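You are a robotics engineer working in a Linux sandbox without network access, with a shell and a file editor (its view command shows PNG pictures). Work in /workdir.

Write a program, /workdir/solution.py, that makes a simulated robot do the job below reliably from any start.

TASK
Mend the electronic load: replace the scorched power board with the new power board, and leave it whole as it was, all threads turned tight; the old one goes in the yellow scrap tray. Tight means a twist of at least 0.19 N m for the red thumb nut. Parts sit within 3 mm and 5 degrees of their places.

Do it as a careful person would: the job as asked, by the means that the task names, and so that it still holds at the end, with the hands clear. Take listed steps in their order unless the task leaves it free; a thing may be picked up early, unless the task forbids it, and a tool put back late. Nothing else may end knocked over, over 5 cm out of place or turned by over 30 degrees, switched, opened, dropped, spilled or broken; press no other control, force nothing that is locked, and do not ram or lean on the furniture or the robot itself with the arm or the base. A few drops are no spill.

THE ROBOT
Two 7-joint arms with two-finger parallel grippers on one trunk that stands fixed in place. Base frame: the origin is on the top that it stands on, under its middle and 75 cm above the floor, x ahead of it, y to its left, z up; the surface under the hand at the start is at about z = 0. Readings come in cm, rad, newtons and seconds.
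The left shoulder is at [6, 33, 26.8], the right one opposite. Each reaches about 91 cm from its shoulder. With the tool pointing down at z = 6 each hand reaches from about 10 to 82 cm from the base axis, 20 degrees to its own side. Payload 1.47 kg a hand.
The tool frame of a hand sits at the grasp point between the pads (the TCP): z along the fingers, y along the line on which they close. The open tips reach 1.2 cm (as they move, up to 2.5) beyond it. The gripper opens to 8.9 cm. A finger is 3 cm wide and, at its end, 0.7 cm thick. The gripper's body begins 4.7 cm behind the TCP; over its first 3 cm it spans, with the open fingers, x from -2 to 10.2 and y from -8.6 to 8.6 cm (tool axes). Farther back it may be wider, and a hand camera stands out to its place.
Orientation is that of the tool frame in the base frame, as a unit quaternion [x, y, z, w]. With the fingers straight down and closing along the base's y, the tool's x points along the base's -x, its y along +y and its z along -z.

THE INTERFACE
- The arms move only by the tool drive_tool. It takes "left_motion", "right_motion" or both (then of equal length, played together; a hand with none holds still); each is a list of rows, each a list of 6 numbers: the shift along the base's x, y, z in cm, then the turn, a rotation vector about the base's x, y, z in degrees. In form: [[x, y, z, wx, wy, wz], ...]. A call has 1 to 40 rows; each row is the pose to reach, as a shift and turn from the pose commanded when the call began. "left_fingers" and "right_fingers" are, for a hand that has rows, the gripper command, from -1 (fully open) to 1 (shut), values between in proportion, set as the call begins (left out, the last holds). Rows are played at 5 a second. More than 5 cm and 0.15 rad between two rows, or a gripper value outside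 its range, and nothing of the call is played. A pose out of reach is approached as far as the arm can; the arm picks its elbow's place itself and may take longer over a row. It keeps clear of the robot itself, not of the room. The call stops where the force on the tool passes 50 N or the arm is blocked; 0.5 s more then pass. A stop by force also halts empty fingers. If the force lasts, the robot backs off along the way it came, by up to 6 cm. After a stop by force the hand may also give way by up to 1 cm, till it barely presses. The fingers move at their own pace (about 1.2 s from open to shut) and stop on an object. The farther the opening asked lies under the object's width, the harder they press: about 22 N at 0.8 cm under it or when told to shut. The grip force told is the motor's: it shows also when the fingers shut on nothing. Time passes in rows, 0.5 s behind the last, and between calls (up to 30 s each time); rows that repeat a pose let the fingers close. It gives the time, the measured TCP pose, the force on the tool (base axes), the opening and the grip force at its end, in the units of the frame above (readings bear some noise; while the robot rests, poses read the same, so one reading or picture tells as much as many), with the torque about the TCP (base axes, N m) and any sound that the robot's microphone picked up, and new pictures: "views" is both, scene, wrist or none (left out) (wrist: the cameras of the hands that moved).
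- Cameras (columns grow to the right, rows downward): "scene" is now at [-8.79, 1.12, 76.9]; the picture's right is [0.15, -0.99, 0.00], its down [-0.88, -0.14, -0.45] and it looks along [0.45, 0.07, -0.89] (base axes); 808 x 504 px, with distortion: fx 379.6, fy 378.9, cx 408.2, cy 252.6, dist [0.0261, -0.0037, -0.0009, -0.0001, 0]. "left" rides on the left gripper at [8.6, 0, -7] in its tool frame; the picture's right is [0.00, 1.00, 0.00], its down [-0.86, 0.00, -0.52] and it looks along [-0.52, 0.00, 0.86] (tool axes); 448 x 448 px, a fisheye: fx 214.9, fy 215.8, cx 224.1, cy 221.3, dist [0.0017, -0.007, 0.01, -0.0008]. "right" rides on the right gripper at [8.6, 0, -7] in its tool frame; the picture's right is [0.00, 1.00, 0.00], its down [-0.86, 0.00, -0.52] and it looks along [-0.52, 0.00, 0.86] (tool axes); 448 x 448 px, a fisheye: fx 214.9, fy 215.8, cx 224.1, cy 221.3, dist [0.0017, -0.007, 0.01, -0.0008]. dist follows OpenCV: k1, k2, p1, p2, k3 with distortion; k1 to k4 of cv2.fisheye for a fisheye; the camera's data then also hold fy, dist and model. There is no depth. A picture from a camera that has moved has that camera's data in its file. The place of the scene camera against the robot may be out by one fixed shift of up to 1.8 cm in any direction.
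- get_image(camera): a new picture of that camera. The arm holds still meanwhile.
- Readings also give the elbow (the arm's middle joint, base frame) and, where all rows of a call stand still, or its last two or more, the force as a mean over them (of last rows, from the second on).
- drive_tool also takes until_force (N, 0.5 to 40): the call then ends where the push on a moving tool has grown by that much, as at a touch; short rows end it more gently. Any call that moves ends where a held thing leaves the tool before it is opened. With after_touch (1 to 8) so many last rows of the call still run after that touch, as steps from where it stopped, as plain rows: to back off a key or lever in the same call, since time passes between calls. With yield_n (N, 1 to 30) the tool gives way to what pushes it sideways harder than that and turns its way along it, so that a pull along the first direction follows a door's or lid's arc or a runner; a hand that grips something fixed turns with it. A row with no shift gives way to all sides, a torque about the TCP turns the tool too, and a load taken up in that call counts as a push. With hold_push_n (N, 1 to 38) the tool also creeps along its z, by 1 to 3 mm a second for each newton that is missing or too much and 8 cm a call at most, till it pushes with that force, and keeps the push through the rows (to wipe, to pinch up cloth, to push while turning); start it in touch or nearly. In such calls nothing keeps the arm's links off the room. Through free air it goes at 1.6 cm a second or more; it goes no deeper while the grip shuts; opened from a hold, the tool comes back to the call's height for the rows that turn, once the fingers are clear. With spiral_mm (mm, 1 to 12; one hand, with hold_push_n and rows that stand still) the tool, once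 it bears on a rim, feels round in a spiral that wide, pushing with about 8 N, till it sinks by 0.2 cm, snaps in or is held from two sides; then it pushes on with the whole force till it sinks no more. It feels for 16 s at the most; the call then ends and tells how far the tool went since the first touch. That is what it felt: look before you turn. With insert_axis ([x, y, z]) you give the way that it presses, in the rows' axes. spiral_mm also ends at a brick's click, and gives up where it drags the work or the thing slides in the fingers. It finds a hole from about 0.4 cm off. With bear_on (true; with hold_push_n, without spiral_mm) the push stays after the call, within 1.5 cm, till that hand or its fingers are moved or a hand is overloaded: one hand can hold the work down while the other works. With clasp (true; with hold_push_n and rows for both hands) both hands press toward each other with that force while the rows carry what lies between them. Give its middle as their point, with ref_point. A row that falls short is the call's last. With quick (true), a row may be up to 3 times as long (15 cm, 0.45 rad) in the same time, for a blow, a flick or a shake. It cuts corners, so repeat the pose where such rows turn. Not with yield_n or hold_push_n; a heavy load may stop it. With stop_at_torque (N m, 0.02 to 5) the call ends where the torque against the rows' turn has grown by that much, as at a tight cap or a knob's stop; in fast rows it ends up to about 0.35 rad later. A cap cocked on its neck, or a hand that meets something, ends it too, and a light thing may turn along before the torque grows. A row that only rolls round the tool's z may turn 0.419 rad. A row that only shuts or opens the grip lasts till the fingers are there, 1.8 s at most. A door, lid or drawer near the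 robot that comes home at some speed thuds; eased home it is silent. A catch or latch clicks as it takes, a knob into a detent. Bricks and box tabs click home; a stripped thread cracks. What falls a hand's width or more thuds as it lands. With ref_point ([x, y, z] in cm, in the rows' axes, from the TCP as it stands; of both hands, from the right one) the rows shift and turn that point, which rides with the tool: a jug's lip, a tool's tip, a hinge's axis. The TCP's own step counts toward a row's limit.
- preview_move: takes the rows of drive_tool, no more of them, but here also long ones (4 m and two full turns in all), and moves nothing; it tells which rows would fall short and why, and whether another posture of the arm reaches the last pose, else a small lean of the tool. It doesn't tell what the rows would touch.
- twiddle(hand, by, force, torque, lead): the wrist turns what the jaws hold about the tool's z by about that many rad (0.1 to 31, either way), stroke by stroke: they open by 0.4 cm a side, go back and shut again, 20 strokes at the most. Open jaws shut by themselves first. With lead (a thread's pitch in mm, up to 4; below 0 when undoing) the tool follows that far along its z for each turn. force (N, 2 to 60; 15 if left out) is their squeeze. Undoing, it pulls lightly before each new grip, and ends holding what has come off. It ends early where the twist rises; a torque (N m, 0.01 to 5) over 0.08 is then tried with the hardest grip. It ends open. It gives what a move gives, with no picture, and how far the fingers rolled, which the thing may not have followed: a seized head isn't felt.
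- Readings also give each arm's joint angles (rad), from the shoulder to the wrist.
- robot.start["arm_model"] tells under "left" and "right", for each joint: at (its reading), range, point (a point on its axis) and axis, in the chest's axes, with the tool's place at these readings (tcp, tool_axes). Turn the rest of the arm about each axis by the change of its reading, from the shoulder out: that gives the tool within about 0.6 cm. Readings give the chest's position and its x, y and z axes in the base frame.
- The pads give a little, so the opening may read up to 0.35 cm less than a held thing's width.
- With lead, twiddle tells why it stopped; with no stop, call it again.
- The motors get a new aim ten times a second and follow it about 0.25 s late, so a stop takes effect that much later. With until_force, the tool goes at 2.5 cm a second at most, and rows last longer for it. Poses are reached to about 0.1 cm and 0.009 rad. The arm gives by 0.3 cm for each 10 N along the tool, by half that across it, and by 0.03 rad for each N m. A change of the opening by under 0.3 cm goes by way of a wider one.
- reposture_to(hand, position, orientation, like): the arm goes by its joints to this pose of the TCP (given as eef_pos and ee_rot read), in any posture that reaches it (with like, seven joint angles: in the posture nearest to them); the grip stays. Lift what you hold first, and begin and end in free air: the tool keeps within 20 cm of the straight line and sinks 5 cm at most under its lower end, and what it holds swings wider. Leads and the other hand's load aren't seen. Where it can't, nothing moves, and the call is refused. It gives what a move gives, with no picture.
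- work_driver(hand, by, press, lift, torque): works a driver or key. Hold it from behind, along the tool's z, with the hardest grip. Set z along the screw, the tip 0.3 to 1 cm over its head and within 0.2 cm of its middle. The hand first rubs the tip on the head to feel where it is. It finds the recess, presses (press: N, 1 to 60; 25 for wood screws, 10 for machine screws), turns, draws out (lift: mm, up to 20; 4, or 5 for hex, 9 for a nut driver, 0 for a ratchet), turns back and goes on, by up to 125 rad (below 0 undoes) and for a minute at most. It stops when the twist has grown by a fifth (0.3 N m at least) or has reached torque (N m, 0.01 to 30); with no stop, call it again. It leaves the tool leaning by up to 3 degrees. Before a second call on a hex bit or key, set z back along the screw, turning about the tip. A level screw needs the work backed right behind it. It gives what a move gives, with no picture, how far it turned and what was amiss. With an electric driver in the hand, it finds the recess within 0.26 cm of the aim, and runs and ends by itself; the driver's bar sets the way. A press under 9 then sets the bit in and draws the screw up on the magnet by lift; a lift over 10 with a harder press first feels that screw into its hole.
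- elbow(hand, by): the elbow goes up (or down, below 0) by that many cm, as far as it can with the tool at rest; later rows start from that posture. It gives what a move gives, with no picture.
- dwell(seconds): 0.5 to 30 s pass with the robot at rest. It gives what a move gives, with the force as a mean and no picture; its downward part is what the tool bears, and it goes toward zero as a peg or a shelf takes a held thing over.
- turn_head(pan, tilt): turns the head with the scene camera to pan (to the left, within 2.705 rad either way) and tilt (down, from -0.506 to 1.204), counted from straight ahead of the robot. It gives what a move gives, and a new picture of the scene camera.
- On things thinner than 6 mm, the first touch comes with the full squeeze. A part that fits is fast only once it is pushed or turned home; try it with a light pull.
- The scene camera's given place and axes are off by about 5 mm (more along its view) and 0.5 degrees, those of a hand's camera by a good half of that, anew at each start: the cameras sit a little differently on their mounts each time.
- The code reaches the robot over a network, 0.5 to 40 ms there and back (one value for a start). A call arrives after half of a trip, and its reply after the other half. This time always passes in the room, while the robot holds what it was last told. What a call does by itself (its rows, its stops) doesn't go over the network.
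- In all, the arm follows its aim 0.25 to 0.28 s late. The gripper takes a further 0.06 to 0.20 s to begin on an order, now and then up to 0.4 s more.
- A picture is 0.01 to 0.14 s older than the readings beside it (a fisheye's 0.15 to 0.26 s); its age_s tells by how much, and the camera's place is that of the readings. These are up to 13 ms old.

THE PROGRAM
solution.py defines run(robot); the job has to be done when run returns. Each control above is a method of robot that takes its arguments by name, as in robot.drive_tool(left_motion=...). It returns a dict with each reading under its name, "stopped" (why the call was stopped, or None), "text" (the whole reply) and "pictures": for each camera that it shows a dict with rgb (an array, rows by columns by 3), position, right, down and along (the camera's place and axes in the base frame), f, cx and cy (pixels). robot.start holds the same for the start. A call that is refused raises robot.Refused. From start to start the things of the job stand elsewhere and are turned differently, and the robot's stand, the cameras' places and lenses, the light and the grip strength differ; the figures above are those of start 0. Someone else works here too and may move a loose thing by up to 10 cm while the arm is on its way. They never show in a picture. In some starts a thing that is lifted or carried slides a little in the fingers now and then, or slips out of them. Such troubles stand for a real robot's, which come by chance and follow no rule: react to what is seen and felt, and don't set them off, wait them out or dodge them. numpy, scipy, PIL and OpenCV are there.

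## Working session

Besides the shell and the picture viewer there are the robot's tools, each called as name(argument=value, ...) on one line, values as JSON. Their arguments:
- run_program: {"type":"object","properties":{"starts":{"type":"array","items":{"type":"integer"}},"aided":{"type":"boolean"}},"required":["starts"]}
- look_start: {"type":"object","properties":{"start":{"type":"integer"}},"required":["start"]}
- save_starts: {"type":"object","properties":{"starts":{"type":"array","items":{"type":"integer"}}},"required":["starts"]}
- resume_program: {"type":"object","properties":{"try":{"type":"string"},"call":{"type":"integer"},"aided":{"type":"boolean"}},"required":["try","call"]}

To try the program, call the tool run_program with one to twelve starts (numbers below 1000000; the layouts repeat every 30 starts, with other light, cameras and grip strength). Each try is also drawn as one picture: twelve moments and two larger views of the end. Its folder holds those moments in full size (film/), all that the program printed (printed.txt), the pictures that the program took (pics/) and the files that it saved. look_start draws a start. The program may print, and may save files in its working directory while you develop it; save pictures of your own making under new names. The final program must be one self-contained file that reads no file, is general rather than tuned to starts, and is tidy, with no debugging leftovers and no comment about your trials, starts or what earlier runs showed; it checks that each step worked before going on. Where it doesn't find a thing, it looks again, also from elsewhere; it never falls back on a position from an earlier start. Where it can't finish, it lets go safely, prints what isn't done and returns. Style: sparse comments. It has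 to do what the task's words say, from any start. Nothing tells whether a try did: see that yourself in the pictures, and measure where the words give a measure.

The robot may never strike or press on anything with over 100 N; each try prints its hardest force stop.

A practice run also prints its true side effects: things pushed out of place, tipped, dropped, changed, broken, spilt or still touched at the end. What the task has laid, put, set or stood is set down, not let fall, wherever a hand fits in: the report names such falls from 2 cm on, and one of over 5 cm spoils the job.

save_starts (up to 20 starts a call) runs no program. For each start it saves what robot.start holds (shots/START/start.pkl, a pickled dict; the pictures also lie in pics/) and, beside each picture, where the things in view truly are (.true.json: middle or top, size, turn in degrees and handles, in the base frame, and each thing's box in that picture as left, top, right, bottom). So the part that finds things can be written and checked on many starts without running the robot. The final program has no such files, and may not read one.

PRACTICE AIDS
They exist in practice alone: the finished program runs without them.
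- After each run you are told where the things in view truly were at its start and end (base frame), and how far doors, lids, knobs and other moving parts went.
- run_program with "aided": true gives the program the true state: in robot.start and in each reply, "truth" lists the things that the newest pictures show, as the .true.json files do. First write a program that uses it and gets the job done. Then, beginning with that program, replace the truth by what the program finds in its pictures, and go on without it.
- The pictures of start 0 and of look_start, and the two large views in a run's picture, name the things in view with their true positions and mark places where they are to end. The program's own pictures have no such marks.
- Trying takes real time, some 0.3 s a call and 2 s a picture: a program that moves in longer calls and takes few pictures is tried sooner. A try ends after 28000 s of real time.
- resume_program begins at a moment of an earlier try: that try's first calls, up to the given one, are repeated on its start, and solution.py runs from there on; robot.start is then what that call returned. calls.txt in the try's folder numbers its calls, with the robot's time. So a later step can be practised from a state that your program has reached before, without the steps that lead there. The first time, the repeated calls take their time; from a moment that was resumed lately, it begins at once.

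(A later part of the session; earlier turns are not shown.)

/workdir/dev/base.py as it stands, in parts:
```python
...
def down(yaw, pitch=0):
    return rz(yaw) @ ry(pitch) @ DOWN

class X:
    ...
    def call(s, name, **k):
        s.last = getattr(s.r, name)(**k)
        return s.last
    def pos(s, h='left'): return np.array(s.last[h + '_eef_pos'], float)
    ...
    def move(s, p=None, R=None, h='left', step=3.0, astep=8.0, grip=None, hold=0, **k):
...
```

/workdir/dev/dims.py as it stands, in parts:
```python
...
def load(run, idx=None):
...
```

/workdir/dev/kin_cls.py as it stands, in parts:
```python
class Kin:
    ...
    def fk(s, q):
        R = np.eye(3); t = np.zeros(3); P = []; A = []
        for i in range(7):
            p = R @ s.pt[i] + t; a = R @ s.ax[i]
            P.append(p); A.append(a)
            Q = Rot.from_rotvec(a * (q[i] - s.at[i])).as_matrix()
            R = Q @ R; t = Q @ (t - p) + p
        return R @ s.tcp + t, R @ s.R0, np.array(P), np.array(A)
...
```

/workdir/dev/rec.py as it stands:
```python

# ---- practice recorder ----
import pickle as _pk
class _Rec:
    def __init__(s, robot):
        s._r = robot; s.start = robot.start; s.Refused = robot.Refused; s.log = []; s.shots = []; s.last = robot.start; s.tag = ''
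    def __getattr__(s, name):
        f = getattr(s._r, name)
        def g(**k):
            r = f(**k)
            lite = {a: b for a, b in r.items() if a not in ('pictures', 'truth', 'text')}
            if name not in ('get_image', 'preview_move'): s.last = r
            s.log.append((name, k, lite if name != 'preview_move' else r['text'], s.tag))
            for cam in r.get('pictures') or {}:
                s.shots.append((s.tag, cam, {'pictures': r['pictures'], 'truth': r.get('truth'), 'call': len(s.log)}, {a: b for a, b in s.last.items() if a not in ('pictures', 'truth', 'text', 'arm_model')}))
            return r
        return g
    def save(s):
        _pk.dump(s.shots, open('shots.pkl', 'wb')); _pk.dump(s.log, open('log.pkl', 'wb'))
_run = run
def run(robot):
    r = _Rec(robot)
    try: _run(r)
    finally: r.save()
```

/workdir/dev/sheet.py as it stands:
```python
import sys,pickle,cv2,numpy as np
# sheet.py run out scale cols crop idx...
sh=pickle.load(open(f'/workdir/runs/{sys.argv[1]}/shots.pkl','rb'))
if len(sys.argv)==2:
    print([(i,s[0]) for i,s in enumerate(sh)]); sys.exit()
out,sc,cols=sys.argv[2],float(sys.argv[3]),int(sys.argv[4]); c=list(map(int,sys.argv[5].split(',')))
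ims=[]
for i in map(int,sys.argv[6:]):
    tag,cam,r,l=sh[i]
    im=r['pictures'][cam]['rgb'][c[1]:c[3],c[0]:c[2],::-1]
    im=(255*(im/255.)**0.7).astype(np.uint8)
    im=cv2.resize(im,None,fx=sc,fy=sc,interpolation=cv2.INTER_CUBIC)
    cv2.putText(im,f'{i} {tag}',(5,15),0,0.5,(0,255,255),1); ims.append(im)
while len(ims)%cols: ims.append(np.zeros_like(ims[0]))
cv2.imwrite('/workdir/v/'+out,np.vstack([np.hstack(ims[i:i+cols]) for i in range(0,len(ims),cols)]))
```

```bash
cd /workdir; python3 - <<'E'
import pickle,numpy as np
np.set_printoptions(precision=2,suppress=True,linewidth=170)
for s in (298,67,137):
    L=pickle.load(open(f'runs/008_start{s}/log.pkl','rb'))
    for n,k,r,tag in L:
        if n=='drive_tool' and (r['stopped'] or r is L[-2][2] or r is L[-4][2]): print(s,tag,r['right_eef_pos'],r['stopped'],r['right_wrist_force'],r['right_elbow'],r['right_joint angles'])
L=pickle.load(open('runs/008_start30/log.pkl','rb'))
prev=None
for n,k,r,tag in L:
    if n!='drive_tool': continue
    p=np.array(r['right_eef_pos'])
    if tag in('prec','desc'):
        c=np.array(k['right_motion'][-1][:3]); 
        if tag=='prec' or 'until_force' in k: print(tag,len(k['right_motion']),c*10,'err mm',(p-prev-c)*10)
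    prev=p
E
```

```text
298 cal 30 [33.17, 4.01, 18.1] None [0.4, 0.0, -0.5] [9.48, -28.23, 55.84] [0.538, 0.021, 0.401, 2.159, -0.009, 0.967, -2.199]
298 scrap [16.33, 11.29, 17.98] None [0.1, -0.4, -0.2] [7.55, -27.78, 56.15] [0.731, 0.012, 0.614, 2.173, -0.014, 0.963, -0.867]
67 cal 30 [14.0, 11.0, 17.98] None [0.0, -0.3, 0.9] [6.55, -28.1, 56.02] [1.051, -0.017, 0.339, 2.204, 0.009, 0.955, -0.716]
67 scrap [16.66, 18.02, 17.82] None [0.3, 0.9, 0.4] [10.11, -22.14, 54.25] [1.052, 0.232, 0.337, 1.911, -0.087, 1.018, -0.674]
137 cal 30 [32.77, 4.03, 18.0] None [-0.7, -0.6, 0.4] [9.86, -28.83, 55.84] [0.363, 0.019, 0.583, 2.166, -0.009, 0.965, -2.19]
137 scrap [17.91, 14.56, 18.02] None [0.2, -0.5, -1.4] [10.71, -25.24, 55.07] [0.634, 0.162, 0.721, 2.032, -0.124, 1.0, -0.894]
prec 1 [-0.13 -0.15  0.  ] err mm [ 0.63 -0.35 -0.3 ]
prec 1 [-0.02  0.2   0.  ] err mm [-0.28  0.4   0.  ]
prec 1 [0.19 0.05 0.  ] err mm [-0.09 -0.05  0.  ]
prec 1 [0.2  0.02 0.  ] err mm [-0.2  -0.02  0.  ]
prec 1 [ 0.15 -0.37  0.  ] err mm [-0.15  0.37  0.  ]
prec 1 [ 0.34 -0.21  0.  ] err mm [ 0.96 -0.29  0.  ]
prec 1 [-0.31 -0.25  0.  ] err mm [-0.69  0.05 -0.2 ]
prec 1 [-0.05 -0.4   0.  ] err mm [-0.35 -1.    0.2 ]
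prec 1 [-0.67 -0.19  0.  ] err mm [0.17 1.09 1.  ]
prec 1 [ 0.64 -0.28  0.  ] err mm [-0.14 -0.92 -0.2 ]
prec 1 [ 0.28 -0.64  0.  ] err mm [-0.28  0.14 -0.9 ]
prec 1 [0.7  0.01 0.  ] err mm [0.2  1.29 0.  ]
prec 1 [ 0.93 -1.17  0.  ] err mm [ 1.17 -0.93 -0.1 ]
prec 1 [1.47 0.31 0.  ] err mm [-0.77  0.09 -0.2 ]
prec 1 [-0.19 -1.49  0.  ] err mm [-0.31  0.29  0.  ]
prec 1 [0.68 1.34 0.  ] err mm [-0.08 -0.14  0.1 ]
prec 1 [ 2.6  -3.04  0.  ] err mm [ 1.   -0.26 -0.1 ]
prec 1 [-3.87 -1.02  0.  ] err mm [-0.23 -0.38 -0.2 ]
prec 1 [-1.23  3.81  0.  ] err mm [-0.27  0.09  0.6 ]
prec 1 [-3.53  1.87  0.  ] err mm [ 0.53 -0.27 -0.4 ]
prec 1 [9.84 1.77 0.  ] err mm [-1.04  0.13  0.1 ]
prec 1 [7.11 7.04 0.  ] err mm [ 1.09  0.46 -0.5 ]
prec 1 [-4.8  -8.77  0.  ] err mm [-0.4  -0.13 -0.4 ]
prec 1 [-6.04 -7.97  0.  ] err mm [-0.16  1.07  1.2 ]
prec 2 [-0.15 -0.13  0.  ] err mm [ 0.25  0.23 -0.1 ]
prec 2 [-0.15  0.13  0.  ] err mm [ 0.15 -0.13  0.  ]
prec 2 [ 0.2 -0.   0. ] err mm [-0.2 -0.1  0. ]
prec 2 [ 0.2  -0.02  0.  ] err mm [-0.2   0.12  0.  ]
prec 2 [-0.16 -0.37  0.  ] err mm [ 0.76 -0.83 -0.3 ]
prec 2 [-0.23 -0.32  0.  ] err mm [-0.87  0.02  0.2 ]
prec 2 [-0.15 -0.37  0.  ] err mm [-1.05  0.07 -1.  ]
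prec 2 [-0.31  0.26  0.  ] err mm [ 0.41 -0.26  0.  ]
prec 2 [0.46 0.53 0.  ] err mm [ 0.64 -0.13  1.4 ]
prec 2 [-0.13 -0.69  0.  ] err mm [ 0.63 -0.01 -0.3 ]
prec 2 [-0.69 -0.11  0.  ] err mm [-0.41  0.51 -0.3 ]
prec 2 [-0.26  0.65  0.  ] err mm [0.66 0.75 0.2 ]
prec 2 [-1.49  0.14  0.  ] err mm [ 0.69 -0.54 -0.1 ]
prec 2 [ 1.15 -0.96  0.  ] err mm [-1.65 -0.54 -0.1 ]
prec 2 [ 1.37 -0.61  0.  ] err mm [ 0.33 -0.09  0.  ]
prec 2 [-0.94  1.17  0.  ] err mm [-0.66 -0.47  0.1 ]
prec 2 [-3.61 -1.73  0.  ] err mm [ 0.81  0.53 -0.1 ]
prec 2 [-1.74  3.6   0.  ] err mm [-0.66  0.4  -0.1 ]
prec 2 [-3.32 -2.23  0.  ] err mm [1.42 0.33 0.2 ]
prec 2 [-2.1   3.41  0.  ] err mm [ 0.1  -0.71  0.  ]
prec 2 [-7.76  6.31  0.  ] err mm [-0.94  1.29 -0.2 ]
prec 2 [ 7.7  -6.38  0.  ] err mm [ 0.1  -1.52 -0.3 ]
prec 2 [1.44 9.9  0.  ] err mm [0.46 0.5  0.  ]
prec 2 [-7.17 -6.98  0.  ] err mm [ 0.17 -0.42 -0.2 ]
prec 3 [0.17 0.1  0.  ] err mm [-0.07 -0.    0.  ]
prec 3 [ 0.1  -0.17  0.  ] err mm [-1.   -0.03  0.2 ]
prec 3 [ 0.05 -0.19  0.  ] err mm [-0.05  0.19  0.  ]
prec 3 [0.01 0.2  0.  ] err mm [-0.01 -0.2   0.  ]
prec 3 [ 0.28 -0.28  0.  ] err mm [ 1.02 -0.32 -0.3 ]
prec 3 [0.37 0.14 0.  ] err mm [-0.37 -0.24  0.  ]
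prec 3 [-0.21  0.34  0.  ] err mm [ 0.21 -0.34  0.  ]
prec 3 [0.23 0.32 0.  ] err mm [-0.63  0.48  0.  ]
prec 3 [-0.67  0.22  0.  ] err mm [0.17 0.88 0.1 ]
prec 3 [ 0.2  -0.67  0.  ] err mm [ 0.6  -1.43  0.9 ]
prec 3 [0.09 0.69 0.  ] err mm [-0.09 -0.59  0.  ]
prec 3 [0.66 0.22 0.  ] err mm [-0.66 -0.22  0.  ]
prec 3 [-1.24  0.85  0.  ] err mm [ 0.44  1.15 -0.1 ]
prec 3 [0.48 1.42 0.  ] err mm [0.12 0.08 0.9 ]
prec 3 [1.26 0.81 0.  ] err mm [-0.76  0.29 -1.1 ]
prec 3 [-1.31 -0.72  0.  ] err mm [0.01 0.02 0.4 ]
prec 3 [-1.2   3.82  0.  ] err mm [-0.1  -0.12 -1.1 ]
prec 3 [-1.89 -3.53  0.  ] err mm [ 0.39 -0.07  0.1 ]
prec 3 [1.25 3.8  0.  ] err mm [ 0.95  0.5  -0.1 ]
prec 3 [ 3.73 -1.43  0.  ] err mm [-0.03 -0.57 -0.1 ]
prec 3 [-6.61  7.5   0.  ] err mm [0.91 0.3  0.  ]
prec 3 [7.88 6.15 0.  ] err mm [ 1.22 -0.25  0.  ]
prec 3 [-6.9  -7.24  0.  ] err mm [-0.6   0.94  0.  ]
prec 3 [ 8.96 -4.45  0.  ] err mm [-1.46 -0.35  1.  ]
desc 1 [ 0.   0.  -1.5] err mm [-1.   0.4  0.1]
desc 1 [ 0.   0.  -1.5] err mm [ 0.4 -1.2  0.3]
desc 1 [ 0.   0.  -1.5] err mm [-0.3  1.   0.5]
desc 1 [ 0.   0.  -1.5] err mm [-0.2 -0.3 -0.6]
desc 3 [ 0.   0.  -4.5] err mm [-0.4  1.   0.7]
desc 3 [ 0.   0.  -4.5] err mm [-0.1 -0.1 -0.7]
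desc 3 [ 0.   0.  -4.5] err mm [ 0.4 -1.   0.4]
desc 3 [ 0.   0.  -4.5] err mm [-0.8 -0.5  0.9]
desc 8 [  0.   0. -12.] err mm [-0.3 -0.5 -0.4]
desc 8 [  0.   0. -12.] err mm [-1.8 -0.6  0.2]
desc 8 [  0.   0. -12.] err mm [-1.1 -0.8  1. ]
desc 8 [  0.   0. -12.] err mm [-1.5  1.7 -0. ]
desc 20 [  0.   0. -30.] err mm [-1.  -0.8 -0.7]
desc 20 [  0.   0. -30.] err mm [-0.1 -0.6  2.3]
desc 20 [  0.   0. -30.] err mm [-1.3  0.2 -0.3]
desc 20 [  0.   0. -30.] err mm [-0.9  0.2  1.7]
desc 3 [  0.   0. -30.] err mm [ 1.2  0.  -1.2]
desc 3 [  0.   0. -30.] err mm [-1.8  0.4 -0.9]
desc 3 [  0.   0. -30.] err mm [0.1 0.2 0.3]
desc 3 [  0.   0. -30.] err mm [-0.1 -0.2 -1.1]
```

View /workdir/runs/008_start298/film.png

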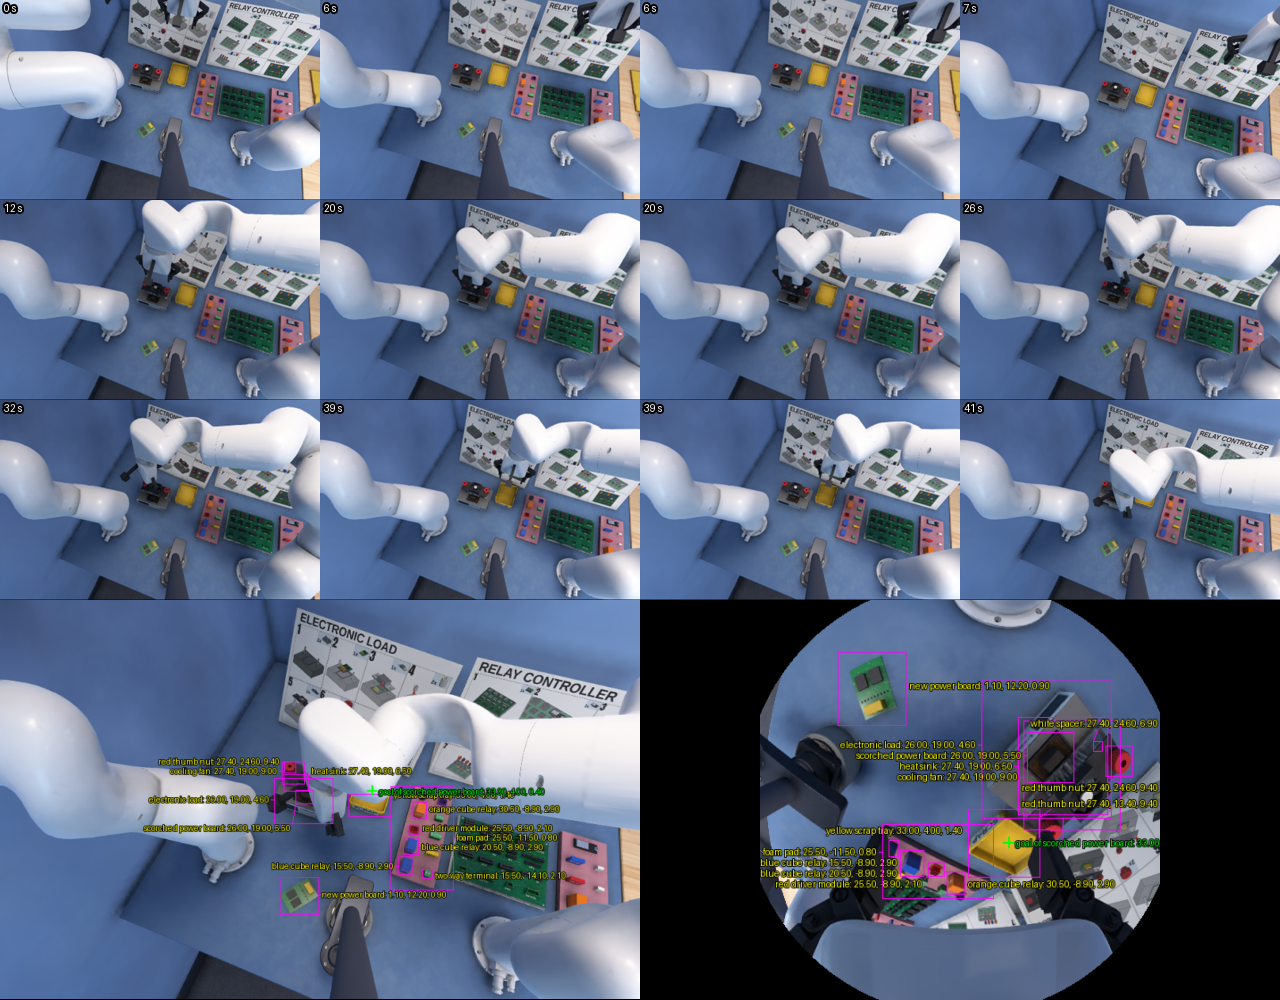

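```bash
cd /workdir/dev; python3 - <<'E'
import pickle,numpy as np
from scipy.spatial.transform import Rotation as Rot
exec(open('kin_cls.py').read())
np.set_printoptions(precision=2,suppress=True,linewidth=170)
L=pickle.load(open(f'../runs/008_start298/log.pkl','rb'))
for n,k,r,tag in L[:4]: print(n, r['stopped'], r['left_eef_pos'], r['left_joint angles'], r['right_eef_pos'])
st=pickle.load(open('../shots/28/start.pkl','rb')); print(st['left_joint angles'], st['left_eef_pos'], st['left_elbow'])
K=Kin(st,'left'); p,R,P,A=K.fk(np.array([1.57, 0, -1.57, 0.6, 0, 2.3, 2.7])); print(P,A,K.lim)
L=pickle.load(open('../runs/008_start30/log.pkl','rb'))
prev=None;cum=np.zeros(3);i=0
for n,k,r,tag in L:
    if n!='drive_tool': continue
    p=np.array(r['right_eef_pos'])
    if tag in('prec','desc'):
        c=np.array(k['right_motion'][-1][:3]); cum+=p-prev-c;i+=1
        if i%4==0: print(i,tag,cum*10, Rot.from_matrix(Rot.from_quat(r['right_ee_rot']).as_matrix()@np.diag([-1,1,-1])).as_rotvec(degrees=True))
    prev=p
print(pickle.load(open('../runs/008_start30/shots.pkl','rb'))[1][3].keys())
E
```

```text
drive_tool None [35.94, 38.31, 36.04] [-0.904, -0.689, 0.476, 2.175, 0.297, 1.599, 2.623] [38.35, 7.54, 37.05]
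drive_tool None [35.94, 38.32, 36.03] [-0.904, -0.689, 0.476, 2.175, 0.297, 1.597, 2.623] [34.06, -21.82, 37.31]
reposture_to stopped (left hand): the force on the tool passed its limit at 50 N (the readings are from after the stop); the commanded pose is now the measured one [36.38, 37.93, 52.13] [-0.11, -0.464, -0.162, 1.651, 0.185, 1.847, 2.663] [34.07, -21.79, 37.31]
turn_head None [36.35, 37.97, 52.22] [-0.112, -0.464, -0.161, 1.649, 0.183, 1.847, 2.663] [34.07, -21.81, 37.31]
[-0.873, -0.67, 0.408, 2.166, 0.25, 1.602, 2.604] [35.05, 40.28, 36.65] [-1.68, 20.38, 52.89]
[[ 6.   33.   26.83]
 [ 6.   33.   26.83]
 [ 6.   33.   56.14]
 [11.25 33.   56.13]
 [24.2  33.01 88.77]
 [24.2  33.01 88.77]
 [33.9  33.   81.17]] [[ 0.    0.   -1.  ]
 [ 1.    0.    0.  ]
 [ 0.   -0.   -1.  ]
 [-0.    1.   -0.  ]
 [-0.56 -0.   -0.83]
 [ 0.    1.   -0.  ]
 [-0.24  0.    0.97]] [[-3.05  3.05]
 [-2.02  2.06]
 [-3.05  3.05]
 [-0.05  3.16]
 [-3.05  3.05]
 [-1.66  3.11]
 [-3.05  3.05]]
4 prec [ 0.06 -0.02 -0.3 ] [-0.11  0.   -0.23]
8 prec [-0.17 -0.9  -0.3 ] [-0.11  0.   -0.23]
12 prec [-0.21  0.7  -0.4 ] [-0.11  0.   -0.23]
16 prec [-0.19  0.01 -0.6 ] [-0.11  0.   -0.23]
20 prec [ 0.83 -0.81 -0.7 ] [-0.11  0.   -0.23]
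24 prec [ 0.32  0.73 -0.3 ] [-0.11 -0.11 -0.23]
28 prec [ 0.32  0.86 -0.4 ] [-0.11  0.   -0.23]
32 prec [-0.43 -0.14 -1.5 ] [-0.11  0.   -0.23]
36 prec [ 1.08  0.98 -0.5 ] [-0.11  0.   -0.23]
40 prec [-0.2  -0.65 -0.6 ] [-0.11  0.   -0.23]
44 prec [ 1.46 -0.1  -0.6 ] [-0.11  0.   -0.23]
48 prec [ 1.25 -0.24 -1.3 ] [-0.11  0.   -0.23]
52 prec [ 0.12 -0.27 -1.1 ] [-0.11  0.   -0.23]
56 prec [ 0.33 -0.7  -1.4 ] [-0.11  0.   -0.23]
60 prec [ 0.35 -2.07 -0.4 ] [-0.11  0.   -0.23]
64 prec [ 0.16 -0.52 -0.3 ] [-0.11  0.   -0.23]
68 prec [ 1.37 -0.78 -1.5 ] [-0.11  0.   -0.23]
72 prec [ 1.44 -0.15 -0.5 ] [-0.11  0.   -0.23]
76 desc [ 1.05  0.5  -1.7 ] [-0.11  0.   -0.34]
80 desc [ 1.45  0.49 -1.4 ] [-0.11  0.   -0.23]
84 desc [ 0.83 -0.47 -0.9 ] [-0.11  0.   -0.23]
88 desc [0.52 0.48 0.4 ] [-0.11  0.   -0.34]
92 desc [ 0.87 -0.66 -0.3 ] [-0.23  0.   -0.23]
96 desc [-0.02 -0.81 -0.7 ] [-0.11  0.   -0.23]
100 desc [ 1.64  0.03 -0.5 ] [-0.11  0.   -0.23]
104 desc [-0.11 -1.02 -0.1 ] [-0.23  0.   -0.23]
108 desc [ 0.43 -1.2  -0.5 ] [-0.11  0.   -0.23]
112 desc [ 1.5   0.25 -2.6 ] [-0.11  0.   -0.34]
116 desc [-0.37 -0.54 -0.7 ] [-0.23  0.   -0.23]
120 desc [-0.59 -0.69  0.7 ] [-0.11 -0.11 -0.23]
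124 desc [ 2.46 -1.    0.1 ] [-0.11  0.   -0.23]
128 desc [ 1.77  0.63 -0.2 ] [-0.23  0.   -0.23]
132 desc [ 1.03 -1.06 -0.3 ] [-0.11  0.   -0.23]
dict_keys(['stopped', 'clock', 'left_eef_pos', 'left_ee_rot', 'left_wrist_force', 'left_mean force', 'left_ft_torque', 'left_opening', 'left_grip_force', 'left_joint angles', 'left_elbow', 'right_eef_pos', 'right_ee_rot', 'right_wrist_force', 'right_mean force', 'right_ft_torque', 'right_opening', 'right_grip_force', 'right_joint angles', 'right_elbow', "right joints allow a turn about the tool's z of", 'the left forearm leant on something, up to 9 N', 'chest position', 'chest axes', 'head pan, tilt', 'stops so far'])
```

```bash
cd /workdir/dev; python3 - <<'E'
import pickle,numpy as np
np.set_printoptions(precision=2,suppress=True,linewidth=170)
L=pickle.load(open('../runs/008_start30/log.pkl','rb'))
prev=None;i=0
for n,k,r,tag in L:
    if n!='drive_tool': continue
    p=np.array(r['right_eef_pos']); q=np.array(r['right_joint angles'])
    if tag=='prec' and (i<16 or 48<=i<58):
        c=np.array(k['right_motion'][-1][:3]); print(c*10,(p-prev)*10,np.round((q-pq)*1000).astype(int), np.round(q*1000).astype(int))
    if tag=='prec': i+=1
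    prev=p;pq=q
import glob
for f in sorted(glob.glob('../runs/008*/log.pkl')):
    L=pickle.load(open(f,'rb'))
    ks={k for n,a,r,t in L if isinstance(r,dict) for k in r if 'leant' in k or 'sound' in k}
    print(f[8:-8], ks, [r['stopped'][:60] for n,a,r,t in L if isinstance(r,dict) and r.get('stopped')], L[2][2]['left_joint angles'])
E
```

```text
[-0.13 -0.15  0.  ] [ 0.5 -0.5 -0.3] [-1  0 -2  1  2  0 -2] [  475   -26   466  2417    16   750 -2208]
[-0.02  0.2   0.  ] [-0.3  0.6  0. ] [ 1  2  2 -1 -2  0  4] [  476   -24   468  2416    14   750 -2204]
[0.19 0.05 0.  ] [0.1 0.  0. ] [-1  0  0  0  0  0 -2] [  475   -24   468  2416    14   750 -2206]
[0.2  0.02 0.  ] [0. 0. 0.] [0 0 0 0 0 0 0] [  475   -24   468  2416    14   750 -2206]
[ 0.15 -0.37  0.  ] [0. 0. 0.] [0 0 0 0 0 0 0] [  475   -24   468  2416    14   750 -2206]
[ 0.34 -0.21  0.  ] [ 1.3 -0.5  0. ] [-2  0 -2  0  0  0 -2] [  473   -24   466  2416    14   750 -2208]
[-0.31 -0.25  0.  ] [-1.  -0.2 -0.2] [ 2 -2  0  1  2  0  0] [  475   -26   466  2417    16   750 -2208]
[-0.05 -0.4   0.  ] [-0.4 -1.4  0.2] [ 0 -5  0  6  3 -1 -3] [  475   -31   466  2423    19   749 -2211]
[-0.67 -0.19  0.  ] [-0.5  0.9  1. ] [ 1  0  0 -4  0  3  1] [  476   -31   466  2419    19   752 -2210]
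[ 0.64 -0.28  0.  ] [ 0.5 -1.2 -0.2] [-1 -2  0  4  2  0 -3] [  475   -33   466  2423    21   752 -2213]
[ 0.28 -0.64  0.  ] [ 0.  -0.5 -0.9] [ 0  0 -2  1 -2 -3  0] [  475   -33   464  2424    19   749 -2213]
[0.7  0.01 0.  ] [0.9 1.3 0. ] [-2  5  0 -5 -3  0  2] [  473   -28   464  2419    16   749 -2211]
[ 0.93 -1.17  0.  ] [ 2.1 -2.1 -0.1] [-2  0 -3  2  1  0 -6] [  471   -28   461  2421    17   749 -2217]
[1.47 0.31 0.  ] [ 0.7  0.4 -0.2] [-2  2  0 -4 -3  0  0] [  469   -26   461  2417    14   749 -2217]
[-0.19 -1.49  0.  ] [-0.5 -1.2  0. ] [ 0 -5  0  6  3  0 -3] [  469   -31   461  2423    17   749 -2220]
[0.68 1.34 0.  ] [0.6 1.2 0.1] [ 0  5  0 -6 -3  0  2] [  469   -26   461  2417    14   749 -2218]
[0.17 0.1  0.  ] [0.1 0.1 0. ] [0 0 0 0 0 0 0] [  485   -61   476  2456    38   744 -2206]
[ 0.1  -0.17  0.  ] [-0.9 -0.2  0.2] [ 2 -2  0  1  4  0  0] [  487   -63   476  2457    42   744 -2206]
[ 0.05 -0.19  0.  ] [0. 0. 0.] [0 0 0 0 0 0 0] [  487   -63   476  2457    42   744 -2206]
[0.01 0.2  0.  ] [0. 0. 0.] [0 0 0 0 0 0 0] [  487   -63   476  2457    42   744 -2206]
[ 0.28 -0.28  0.  ] [ 1.3 -0.6 -0.3] [-2  0 -1  0 -2  0 -2] [  485   -63   475  2457    40   744 -2208]
[0.37 0.14 0.  ] [ 0.  -0.1  0. ] [0 0 0 0 0 0 0] [  485   -63   475  2457    40   744 -2208]
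[-0.21  0.34  0.  ] [0. 0. 0.] [0 0 0 0 0 0 0] [  485   -63   475  2457    40   744 -2208]
[0.23 0.32 0.  ] [-0.4  0.8  0. ] [ 0  2  1 -1 -2  0  2] [  485   -61   476  2456    38   744 -2206]
[-0.67  0.22  0.  ] [-0.5  1.1  0.1] [ 2  3  0 -2  0  0  3] [  487   -58   476  2454    38   744 -2203]
[ 0.2  -0.67  0.  ] [ 0.8 -2.1  0.9] [-2 -7 -1  2  4  1 -7] [  485   -65   475  2456    42   745 -2210]
008_start103 {'the left forearm leant on something, up to 14 N', 'the left forearm leant on something, up to 132 N', 'the left forearm leant on something, up to 16 N', 'the left forearm leant on something, up to 15 N'} ['stopped (left hand): the arm was blocked; the commanded pose'] [-0.312, -0.728, -0.244, 1.435, 0.489, 2.15, 2.297]
008_start137 {'the left forearm leant on something, up to 5 N', 'the left forearm leant on something, up to 6 N', 'the left forearm leant on something, up to 89 N', 'the left forearm leant on something, up to 4 N'} ['stopped (left hand): the arm was blocked; the commanded pose'] [0.08, -0.361, -0.267, 1.566, 0.147, 1.904, 2.719]
008_start173 {'the left forearm leant on something, up to 75 N', 'the left forearm leant on something, up to 14 N', 'the left forearm leant on something, up to 10 N'} ['stopped (left hand): the arm was blocked; the commanded pose'] [0.279, -0.365, -0.363, 1.47, 0.005, 2.049, 2.824]
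008_start207 {'the left forearm leant on something, up to 5 N', 'the left forearm leant on something, up to 71 N'} ['stopped (left hand): the arm was blocked; the commanded pose'] [0.122, -0.52, -0.265, 1.464, 0.194, 1.963, 2.719]
008_start226 {'the left forearm leant on something, up to 86 N'} ['stopped (left hand): the arm was blocked; the commanded pose'] [0.25, -0.38, -0.49, 1.456, 0.061, 1.984, 2.663]
008_start255 set() [] [1.342, 0.009, -1.368, 0.597, 0.023, 2.3, 2.691]
008_start298 {'the left forearm leant on something, up to 5 N', 'the left forearm leant on something, up to 32 N'} ['stopped (left hand): the force on the tool passed its limit '] [-0.11, -0.464, -0.162, 1.651, 0.185, 1.847, 2.663]
008_start30 {'the left forearm leant on something, up to 9 N', 'the left forearm leant on something, up to 66 N', 'the left forearm leant on something, up to 8 N', 'the left forearm leant on something, up to 6 N'} ['stopped (left hand): the arm was blocked; the commanded pose'] [-0.031, -0.407, -0.201, 1.599, 0.178, 1.824, 2.686]
008_start303 {'the left forearm leant on something, up to 73 N'} ['stopped (left hand): the arm was blocked; the commanded pose'] [-0.087, -0.476, -0.168, 1.768, 0.154, 1.768, 2.674]
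008_start344 {'the left forearm leant on something, up to 100 N'} ['stopped (left hand): the arm was blocked (forearm on somethi'] [0.134, -0.415, -0.234, 1.501, 0.031, 1.986, 2.74]
008_start381 {'the left forearm leant on something, up to 64 N'} ['stopped (left hand): the arm was blocked; the commanded pose'] [-0.173, -0.49, -0.122, 1.81, 0.148, 1.752, 2.71]
008_start67 set() [] [1.246, 0.002, -1.251, 0.595, 0.003, 2.302, 2.702]
```

```bash
cd /workdir; cat > dev/e6.py <<'E'
def run(robot):
    for pan, tilt in ((0.6, 0.2), (1.5, 0.3), (2.5, 0.4), (2.5, 1.1), (1.4, 1.0), (-0.6, 0.2)):
        robot.tag = f'{pan} {tilt}'; robot.turn_head(pan=pan, tilt=tilt)
E
cat dev/e6.py dev/rec.py > solution.py; python3 - <<'E'
import pickle
for s in (0,6,13,26):
    sh=pickle.load(open(f'/workdir/runs/007_start{s}/shots.pkl','rb')); l=sh[0][3]; print(l['left_joint angles'], l['left_eef_pos'], [k for k in l if 'lean' in k])
E
```

```text
[1.131, 0.026, -1.208, 0.583, 0.059, 2.311, 2.674] [37.48, 33.06, 66.61] []
[-0.176, -0.471, -0.126, 1.709, 0.164, 1.765, 2.595] [37.62, 39.42, 50.87] ['the left forearm leant on something, up to 5 N']
[0.049, -0.326, -0.251, 1.525, 0.199, 1.796, 2.698] [41.77, 36.79, 53.07] []
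[0.141, -0.419, -0.236, 1.395, 0.26, 1.78, 2.449] [39.28, 32.21, 62.12] []
```

run_program(starts=[30], aided=true)

```text
start 30: the program ran to its end; ended at 11 s after 6 calls; force stops 0; side effects: none; picture: runs/009_start30/film.png
truly, at the start (base frame, cm): new power board middle [15.1, 5.9, 0.9], turned 93.0 degrees; heat sink middle [37.4, 19.0, 6.5], turned -90.0 degrees; cooling fan middle [37.4, 19.0, 9.0], turned -90.0 degrees; white spacer middle [37.4, 13.4, 6.9], turned -90.0 degrees; red thumb nut middle [37.4, 24.6, 9.4], turned -90.0 degrees; red thumb nut middle [37.4, 13.4, 9.4], turned -90.0 degrees; scorched power board middle [36.0, 19.0, 5.5], turned -90.0 degrees; scrap top [43.0, 4.0, 0.4], turned -90.0 degrees; orange cube relay middle [40.5, -8.9, 2.9], turned -90.0 degrees; round buzzer middle [45.5, -8.9, 1.9], turned -90.0 degrees; yellow scrap tray middle [43.0, 4.0, 1.4], turned -90.0 degrees; red driver module middle [35.5, -8.9, 2.1], turned -90.0 degrees; purple driver module middle [45.5, -14.1, 2.1], turned -90.0 degrees; electronic load leaflet middle [62.6, 16.8, 13.3], turned -85.0 degrees; three-way terminal middle [40.5, -14.1, 2.1], turned -90.0 degrees; blue cube relay middle [30.5, -8.9, 2.9], turned -90.0 degrees
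truly, at the end (base frame, cm): new power board middle [15.1, 5.9, 0.9], turned 93.0 degrees; heat sink middle [37.4, 19.0, 6.5], turned -90.0 degrees; cooling fan middle [37.4, 19.0, 9.0], turned -90.0 degrees; white spacer middle [37.4, 13.4, 6.9], turned -90.0 degrees; red thumb nut middle [37.4, 24.6, 9.4], turned -90.0 degrees; red thumb nut middle [37.4, 13.4, 9.4], turned -90.0 degrees; scorched power board middle [36.0, 19.0, 5.5], turned -90.0 degrees; scrap top [43.0, 4.0, 0.4], turned -90.0 degrees; orange cube relay middle [40.5, -8.9, 2.9], turned -90.0 degrees; round buzzer middle [45.5, -8.9, 1.9], turned -90.0 degrees; yellow scrap tray middle [43.0, 4.0, 1.4], turned -90.0 degrees; red driver module middle [35.5, -8.9, 2.1], turned -90.0 degrees; electronic load leaflet middle [62.6, 16.8, 13.3], turned -85.0 degrees; purple driver module middle [45.5, -14.1, 2.1], turned -90.0 degrees; three-way terminal middle [40.5, -14.1, 2.1], turned -90.0 degrees; blue cube relay middle [30.5, -8.9, 2.9], turned -90.0 degrees
```

```bash
cd /workdir; python3 dev/sheet.py 009_start30 a.png 0.8 3 0,0,808,504 0 1 2 3 4 5; python3 - <<'E'
import pickle,numpy as np
sh=pickle.load(open('/workdir/runs/009_start30/shots.pkl','rb'))
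for t,c,r,l in sh:
    p=r['pictures'][c]; print(t,{k:(np.round(v,3).tolist() if k not in('model',) else v) for k,v in p.items() if k!='rgb'})
E
```

```text
0.6 0.2 {'position': [-6.57, 6.45, 85.91], 'right': [0.565, -0.825, 0.0], 'down': [-0.165, -0.113, -0.98], 'along': [0.808, 0.554, -0.2], 'f': 307.7, 'cx': 408.2, 'cy': 252.6, 'fy': 307.1, 'dist': [0.026, -0.004, -0.001, -0.0, 0.0], 'model': 'radial', 'age_s': 0.031}
1.5 0.3 {'position': [-15.17, 11.36, 84.79], 'right': [0.997, -0.073, 0.0], 'down': [-0.022, -0.294, -0.956], 'along': [0.07, 0.953, -0.295], 'f': 307.7, 'cx': 408.2, 'cy': 252.6, 'fy': 307.1, 'dist': [0.026, -0.004, -0.001, -0.0, 0.0], 'model': 'radial', 'age_s': 0.026}
2.5 0.4 {'position': [-25.02, 6.72, 83.66], 'right': [0.598, 0.802, 0.0], 'down': [0.312, -0.232, -0.921], 'along': [-0.738, 0.551, -0.389], 'f': 307.7, 'cx': 408.2, 'cy': 252.6, 'fy': 307.1, 'dist': [0.026, -0.004, -0.001, -0.0, 0.0], 'model': 'radial', 'age_s': 0.025}
2.5 1.1 {'position': [-21.86, 4.37, 76.9], 'right': [0.598, 0.802, 0.0], 'down': [0.714, -0.532, -0.456], 'along': [-0.365, 0.272, -0.89], 'f': 307.7, 'cx': 408.2, 'cy': 252.6, 'fy': 307.1, 'dist': [0.026, -0.004, -0.001, -0.0, 0.0], 'model': 'radial', 'age_s': 0.024}
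1.4 1.0 {'position': [-14.61, 8.02, 77.67], 'right': [0.985, -0.171, 0.0], 'down': [-0.144, -0.829, -0.541], 'along': [0.092, 0.533, -0.841], 'f': 307.7, 'cx': 408.2, 'cy': 252.6, 'fy': 307.1, 'dist': [0.026, -0.004, -0.001, -0.0, 0.0], 'model': 'radial', 'age_s': 0.039}
-0.6 0.2 {'position': [-6.58, -6.47, 85.93], 'right': [-0.566, -0.825, 0.0], 'down': [-0.163, 0.112, -0.98], 'along': [0.808, -0.554, -0.198], 'f': 307.7, 'cx': 408.2, 'cy': 252.6, 'fy': 307.1, 'dist': [0.026, -0.004, -0.001, -0.0, 0.0], 'model': 'radial', 'age_s': 0.041}
```

View /workdir/v/a.png

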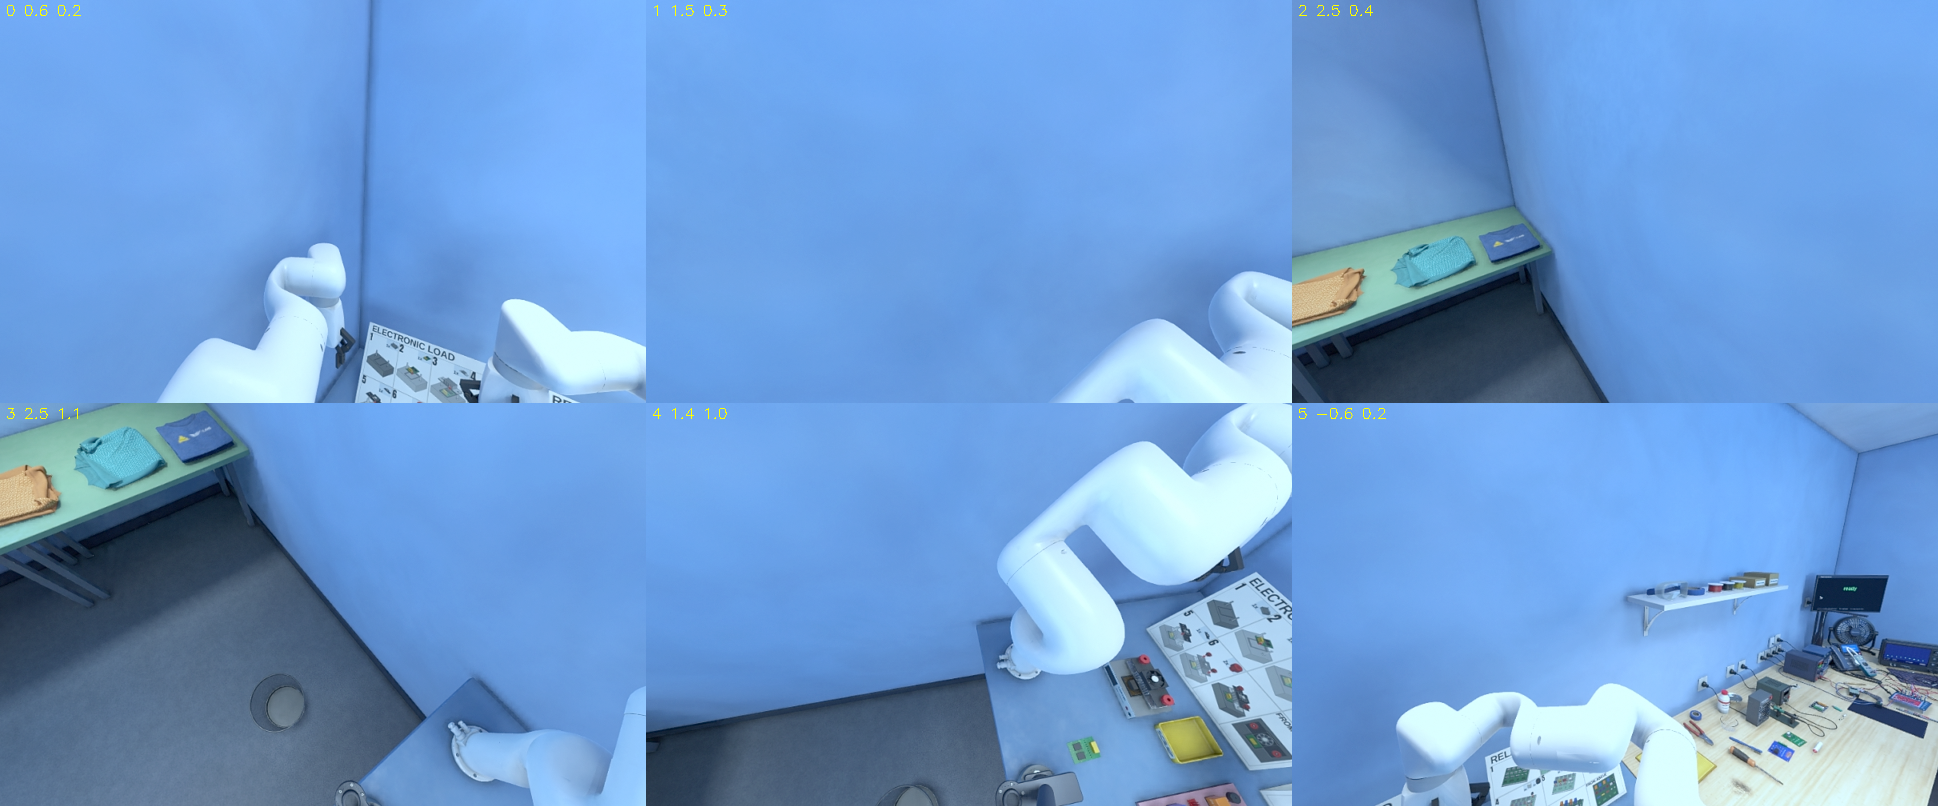

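```bash
cd /workdir; cat > dev/e7.py <<'E'
np.set_printoptions(precision=2, suppress=True, linewidth=170)
def run(robot):
    x = X(robot); h = 'right'
    K = Kin(robot.start, 'left')
    q = np.array([-1.6, -0.08, 1.8, 0.65, 0, 2.2, 2.7])
    p, R, _, _ = K.fk(q)
    c = x.pos(h); x.move([c[0], c[1], 37], None, h); x.move([34, -22, 37], down(0), h, step=4.5)
    c = x.pos('left'); x.move([c[0], c[1], 40], None, 'left', until_force=15); x.move([38, 25, 44], None, 'left', until_force=15)
    print(x.last['left_joint angles'], x.last['left_elbow'])
    x.call('reposture_to', hand='left', position=list(p), orientation=list(Rot.from_matrix(R).as_quat()), like=list(q))
    print(p, x.last['left_joint angles'], x.last['left_elbow'], x.last['stopped'], [k for k in x.last if 'leant' in k])
    robot.tag = 'scene'; r = robot.turn_head(pan=0.35, tilt=1.12)
    tr = {t['name']: t for t in r['truth']}
    x.move([26, 2, 20], down(0), h, step=4.5)
    def prev(*way):
        p0, R0 = x.pos(h), x.R(h); rows = []
        for p, yaw, lean in way:
            rows.append([*map(float, np.array(p) - p0), *map(float, Rot.from_matrix(down(yaw, lean) @ R0.T).as_rotvec(degrees=True))])
        return robot.preview_move(right_motion=rows)['text']
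    t = tr['new power board']; a = math.radians(t['yaw'] - 90); c = np.array(t['centre'][:2]) + 2.67 * np.array([math.cos(a), math.sin(a)])
    out = ''
    for yaw in range(60, -301, -30):
        s = prev(([26, 2, 16], yaw / 2, 0), ([26, 2, 16], yaw, 0), ([*c, 14], yaw, 0), ([*c, 3.1], yaw, 0))
        out += f' {yaw}:' + ('ok' if 'every row' in s else '-')
    print(c, (t['yaw'] + 90 + 300) % 360 - 300, out)
    S = np.array(tr['cooling fan']['centre'][:2]) + [0, 5.6]
    for lean in (0, 6, 10, 14):
        out = ''
        for yaw in range(-10, -221, -20):
            s = prev(([26, 2, 16], yaw / 2, 0), ([26, 2, 16], yaw, lean), ([*S, 13.5], yaw, lean))
            out += f' {yaw}:' + ('ok' if 'every row' in s else '-')
        print(S, lean, out)
        if '-' not in out.replace(' -', ''): break
    print(s[:300])
E
cat dev/base.py dev/kin_cls.py dev/e7.py dev/rec.py > solution.py
```

```text
(no output)
```

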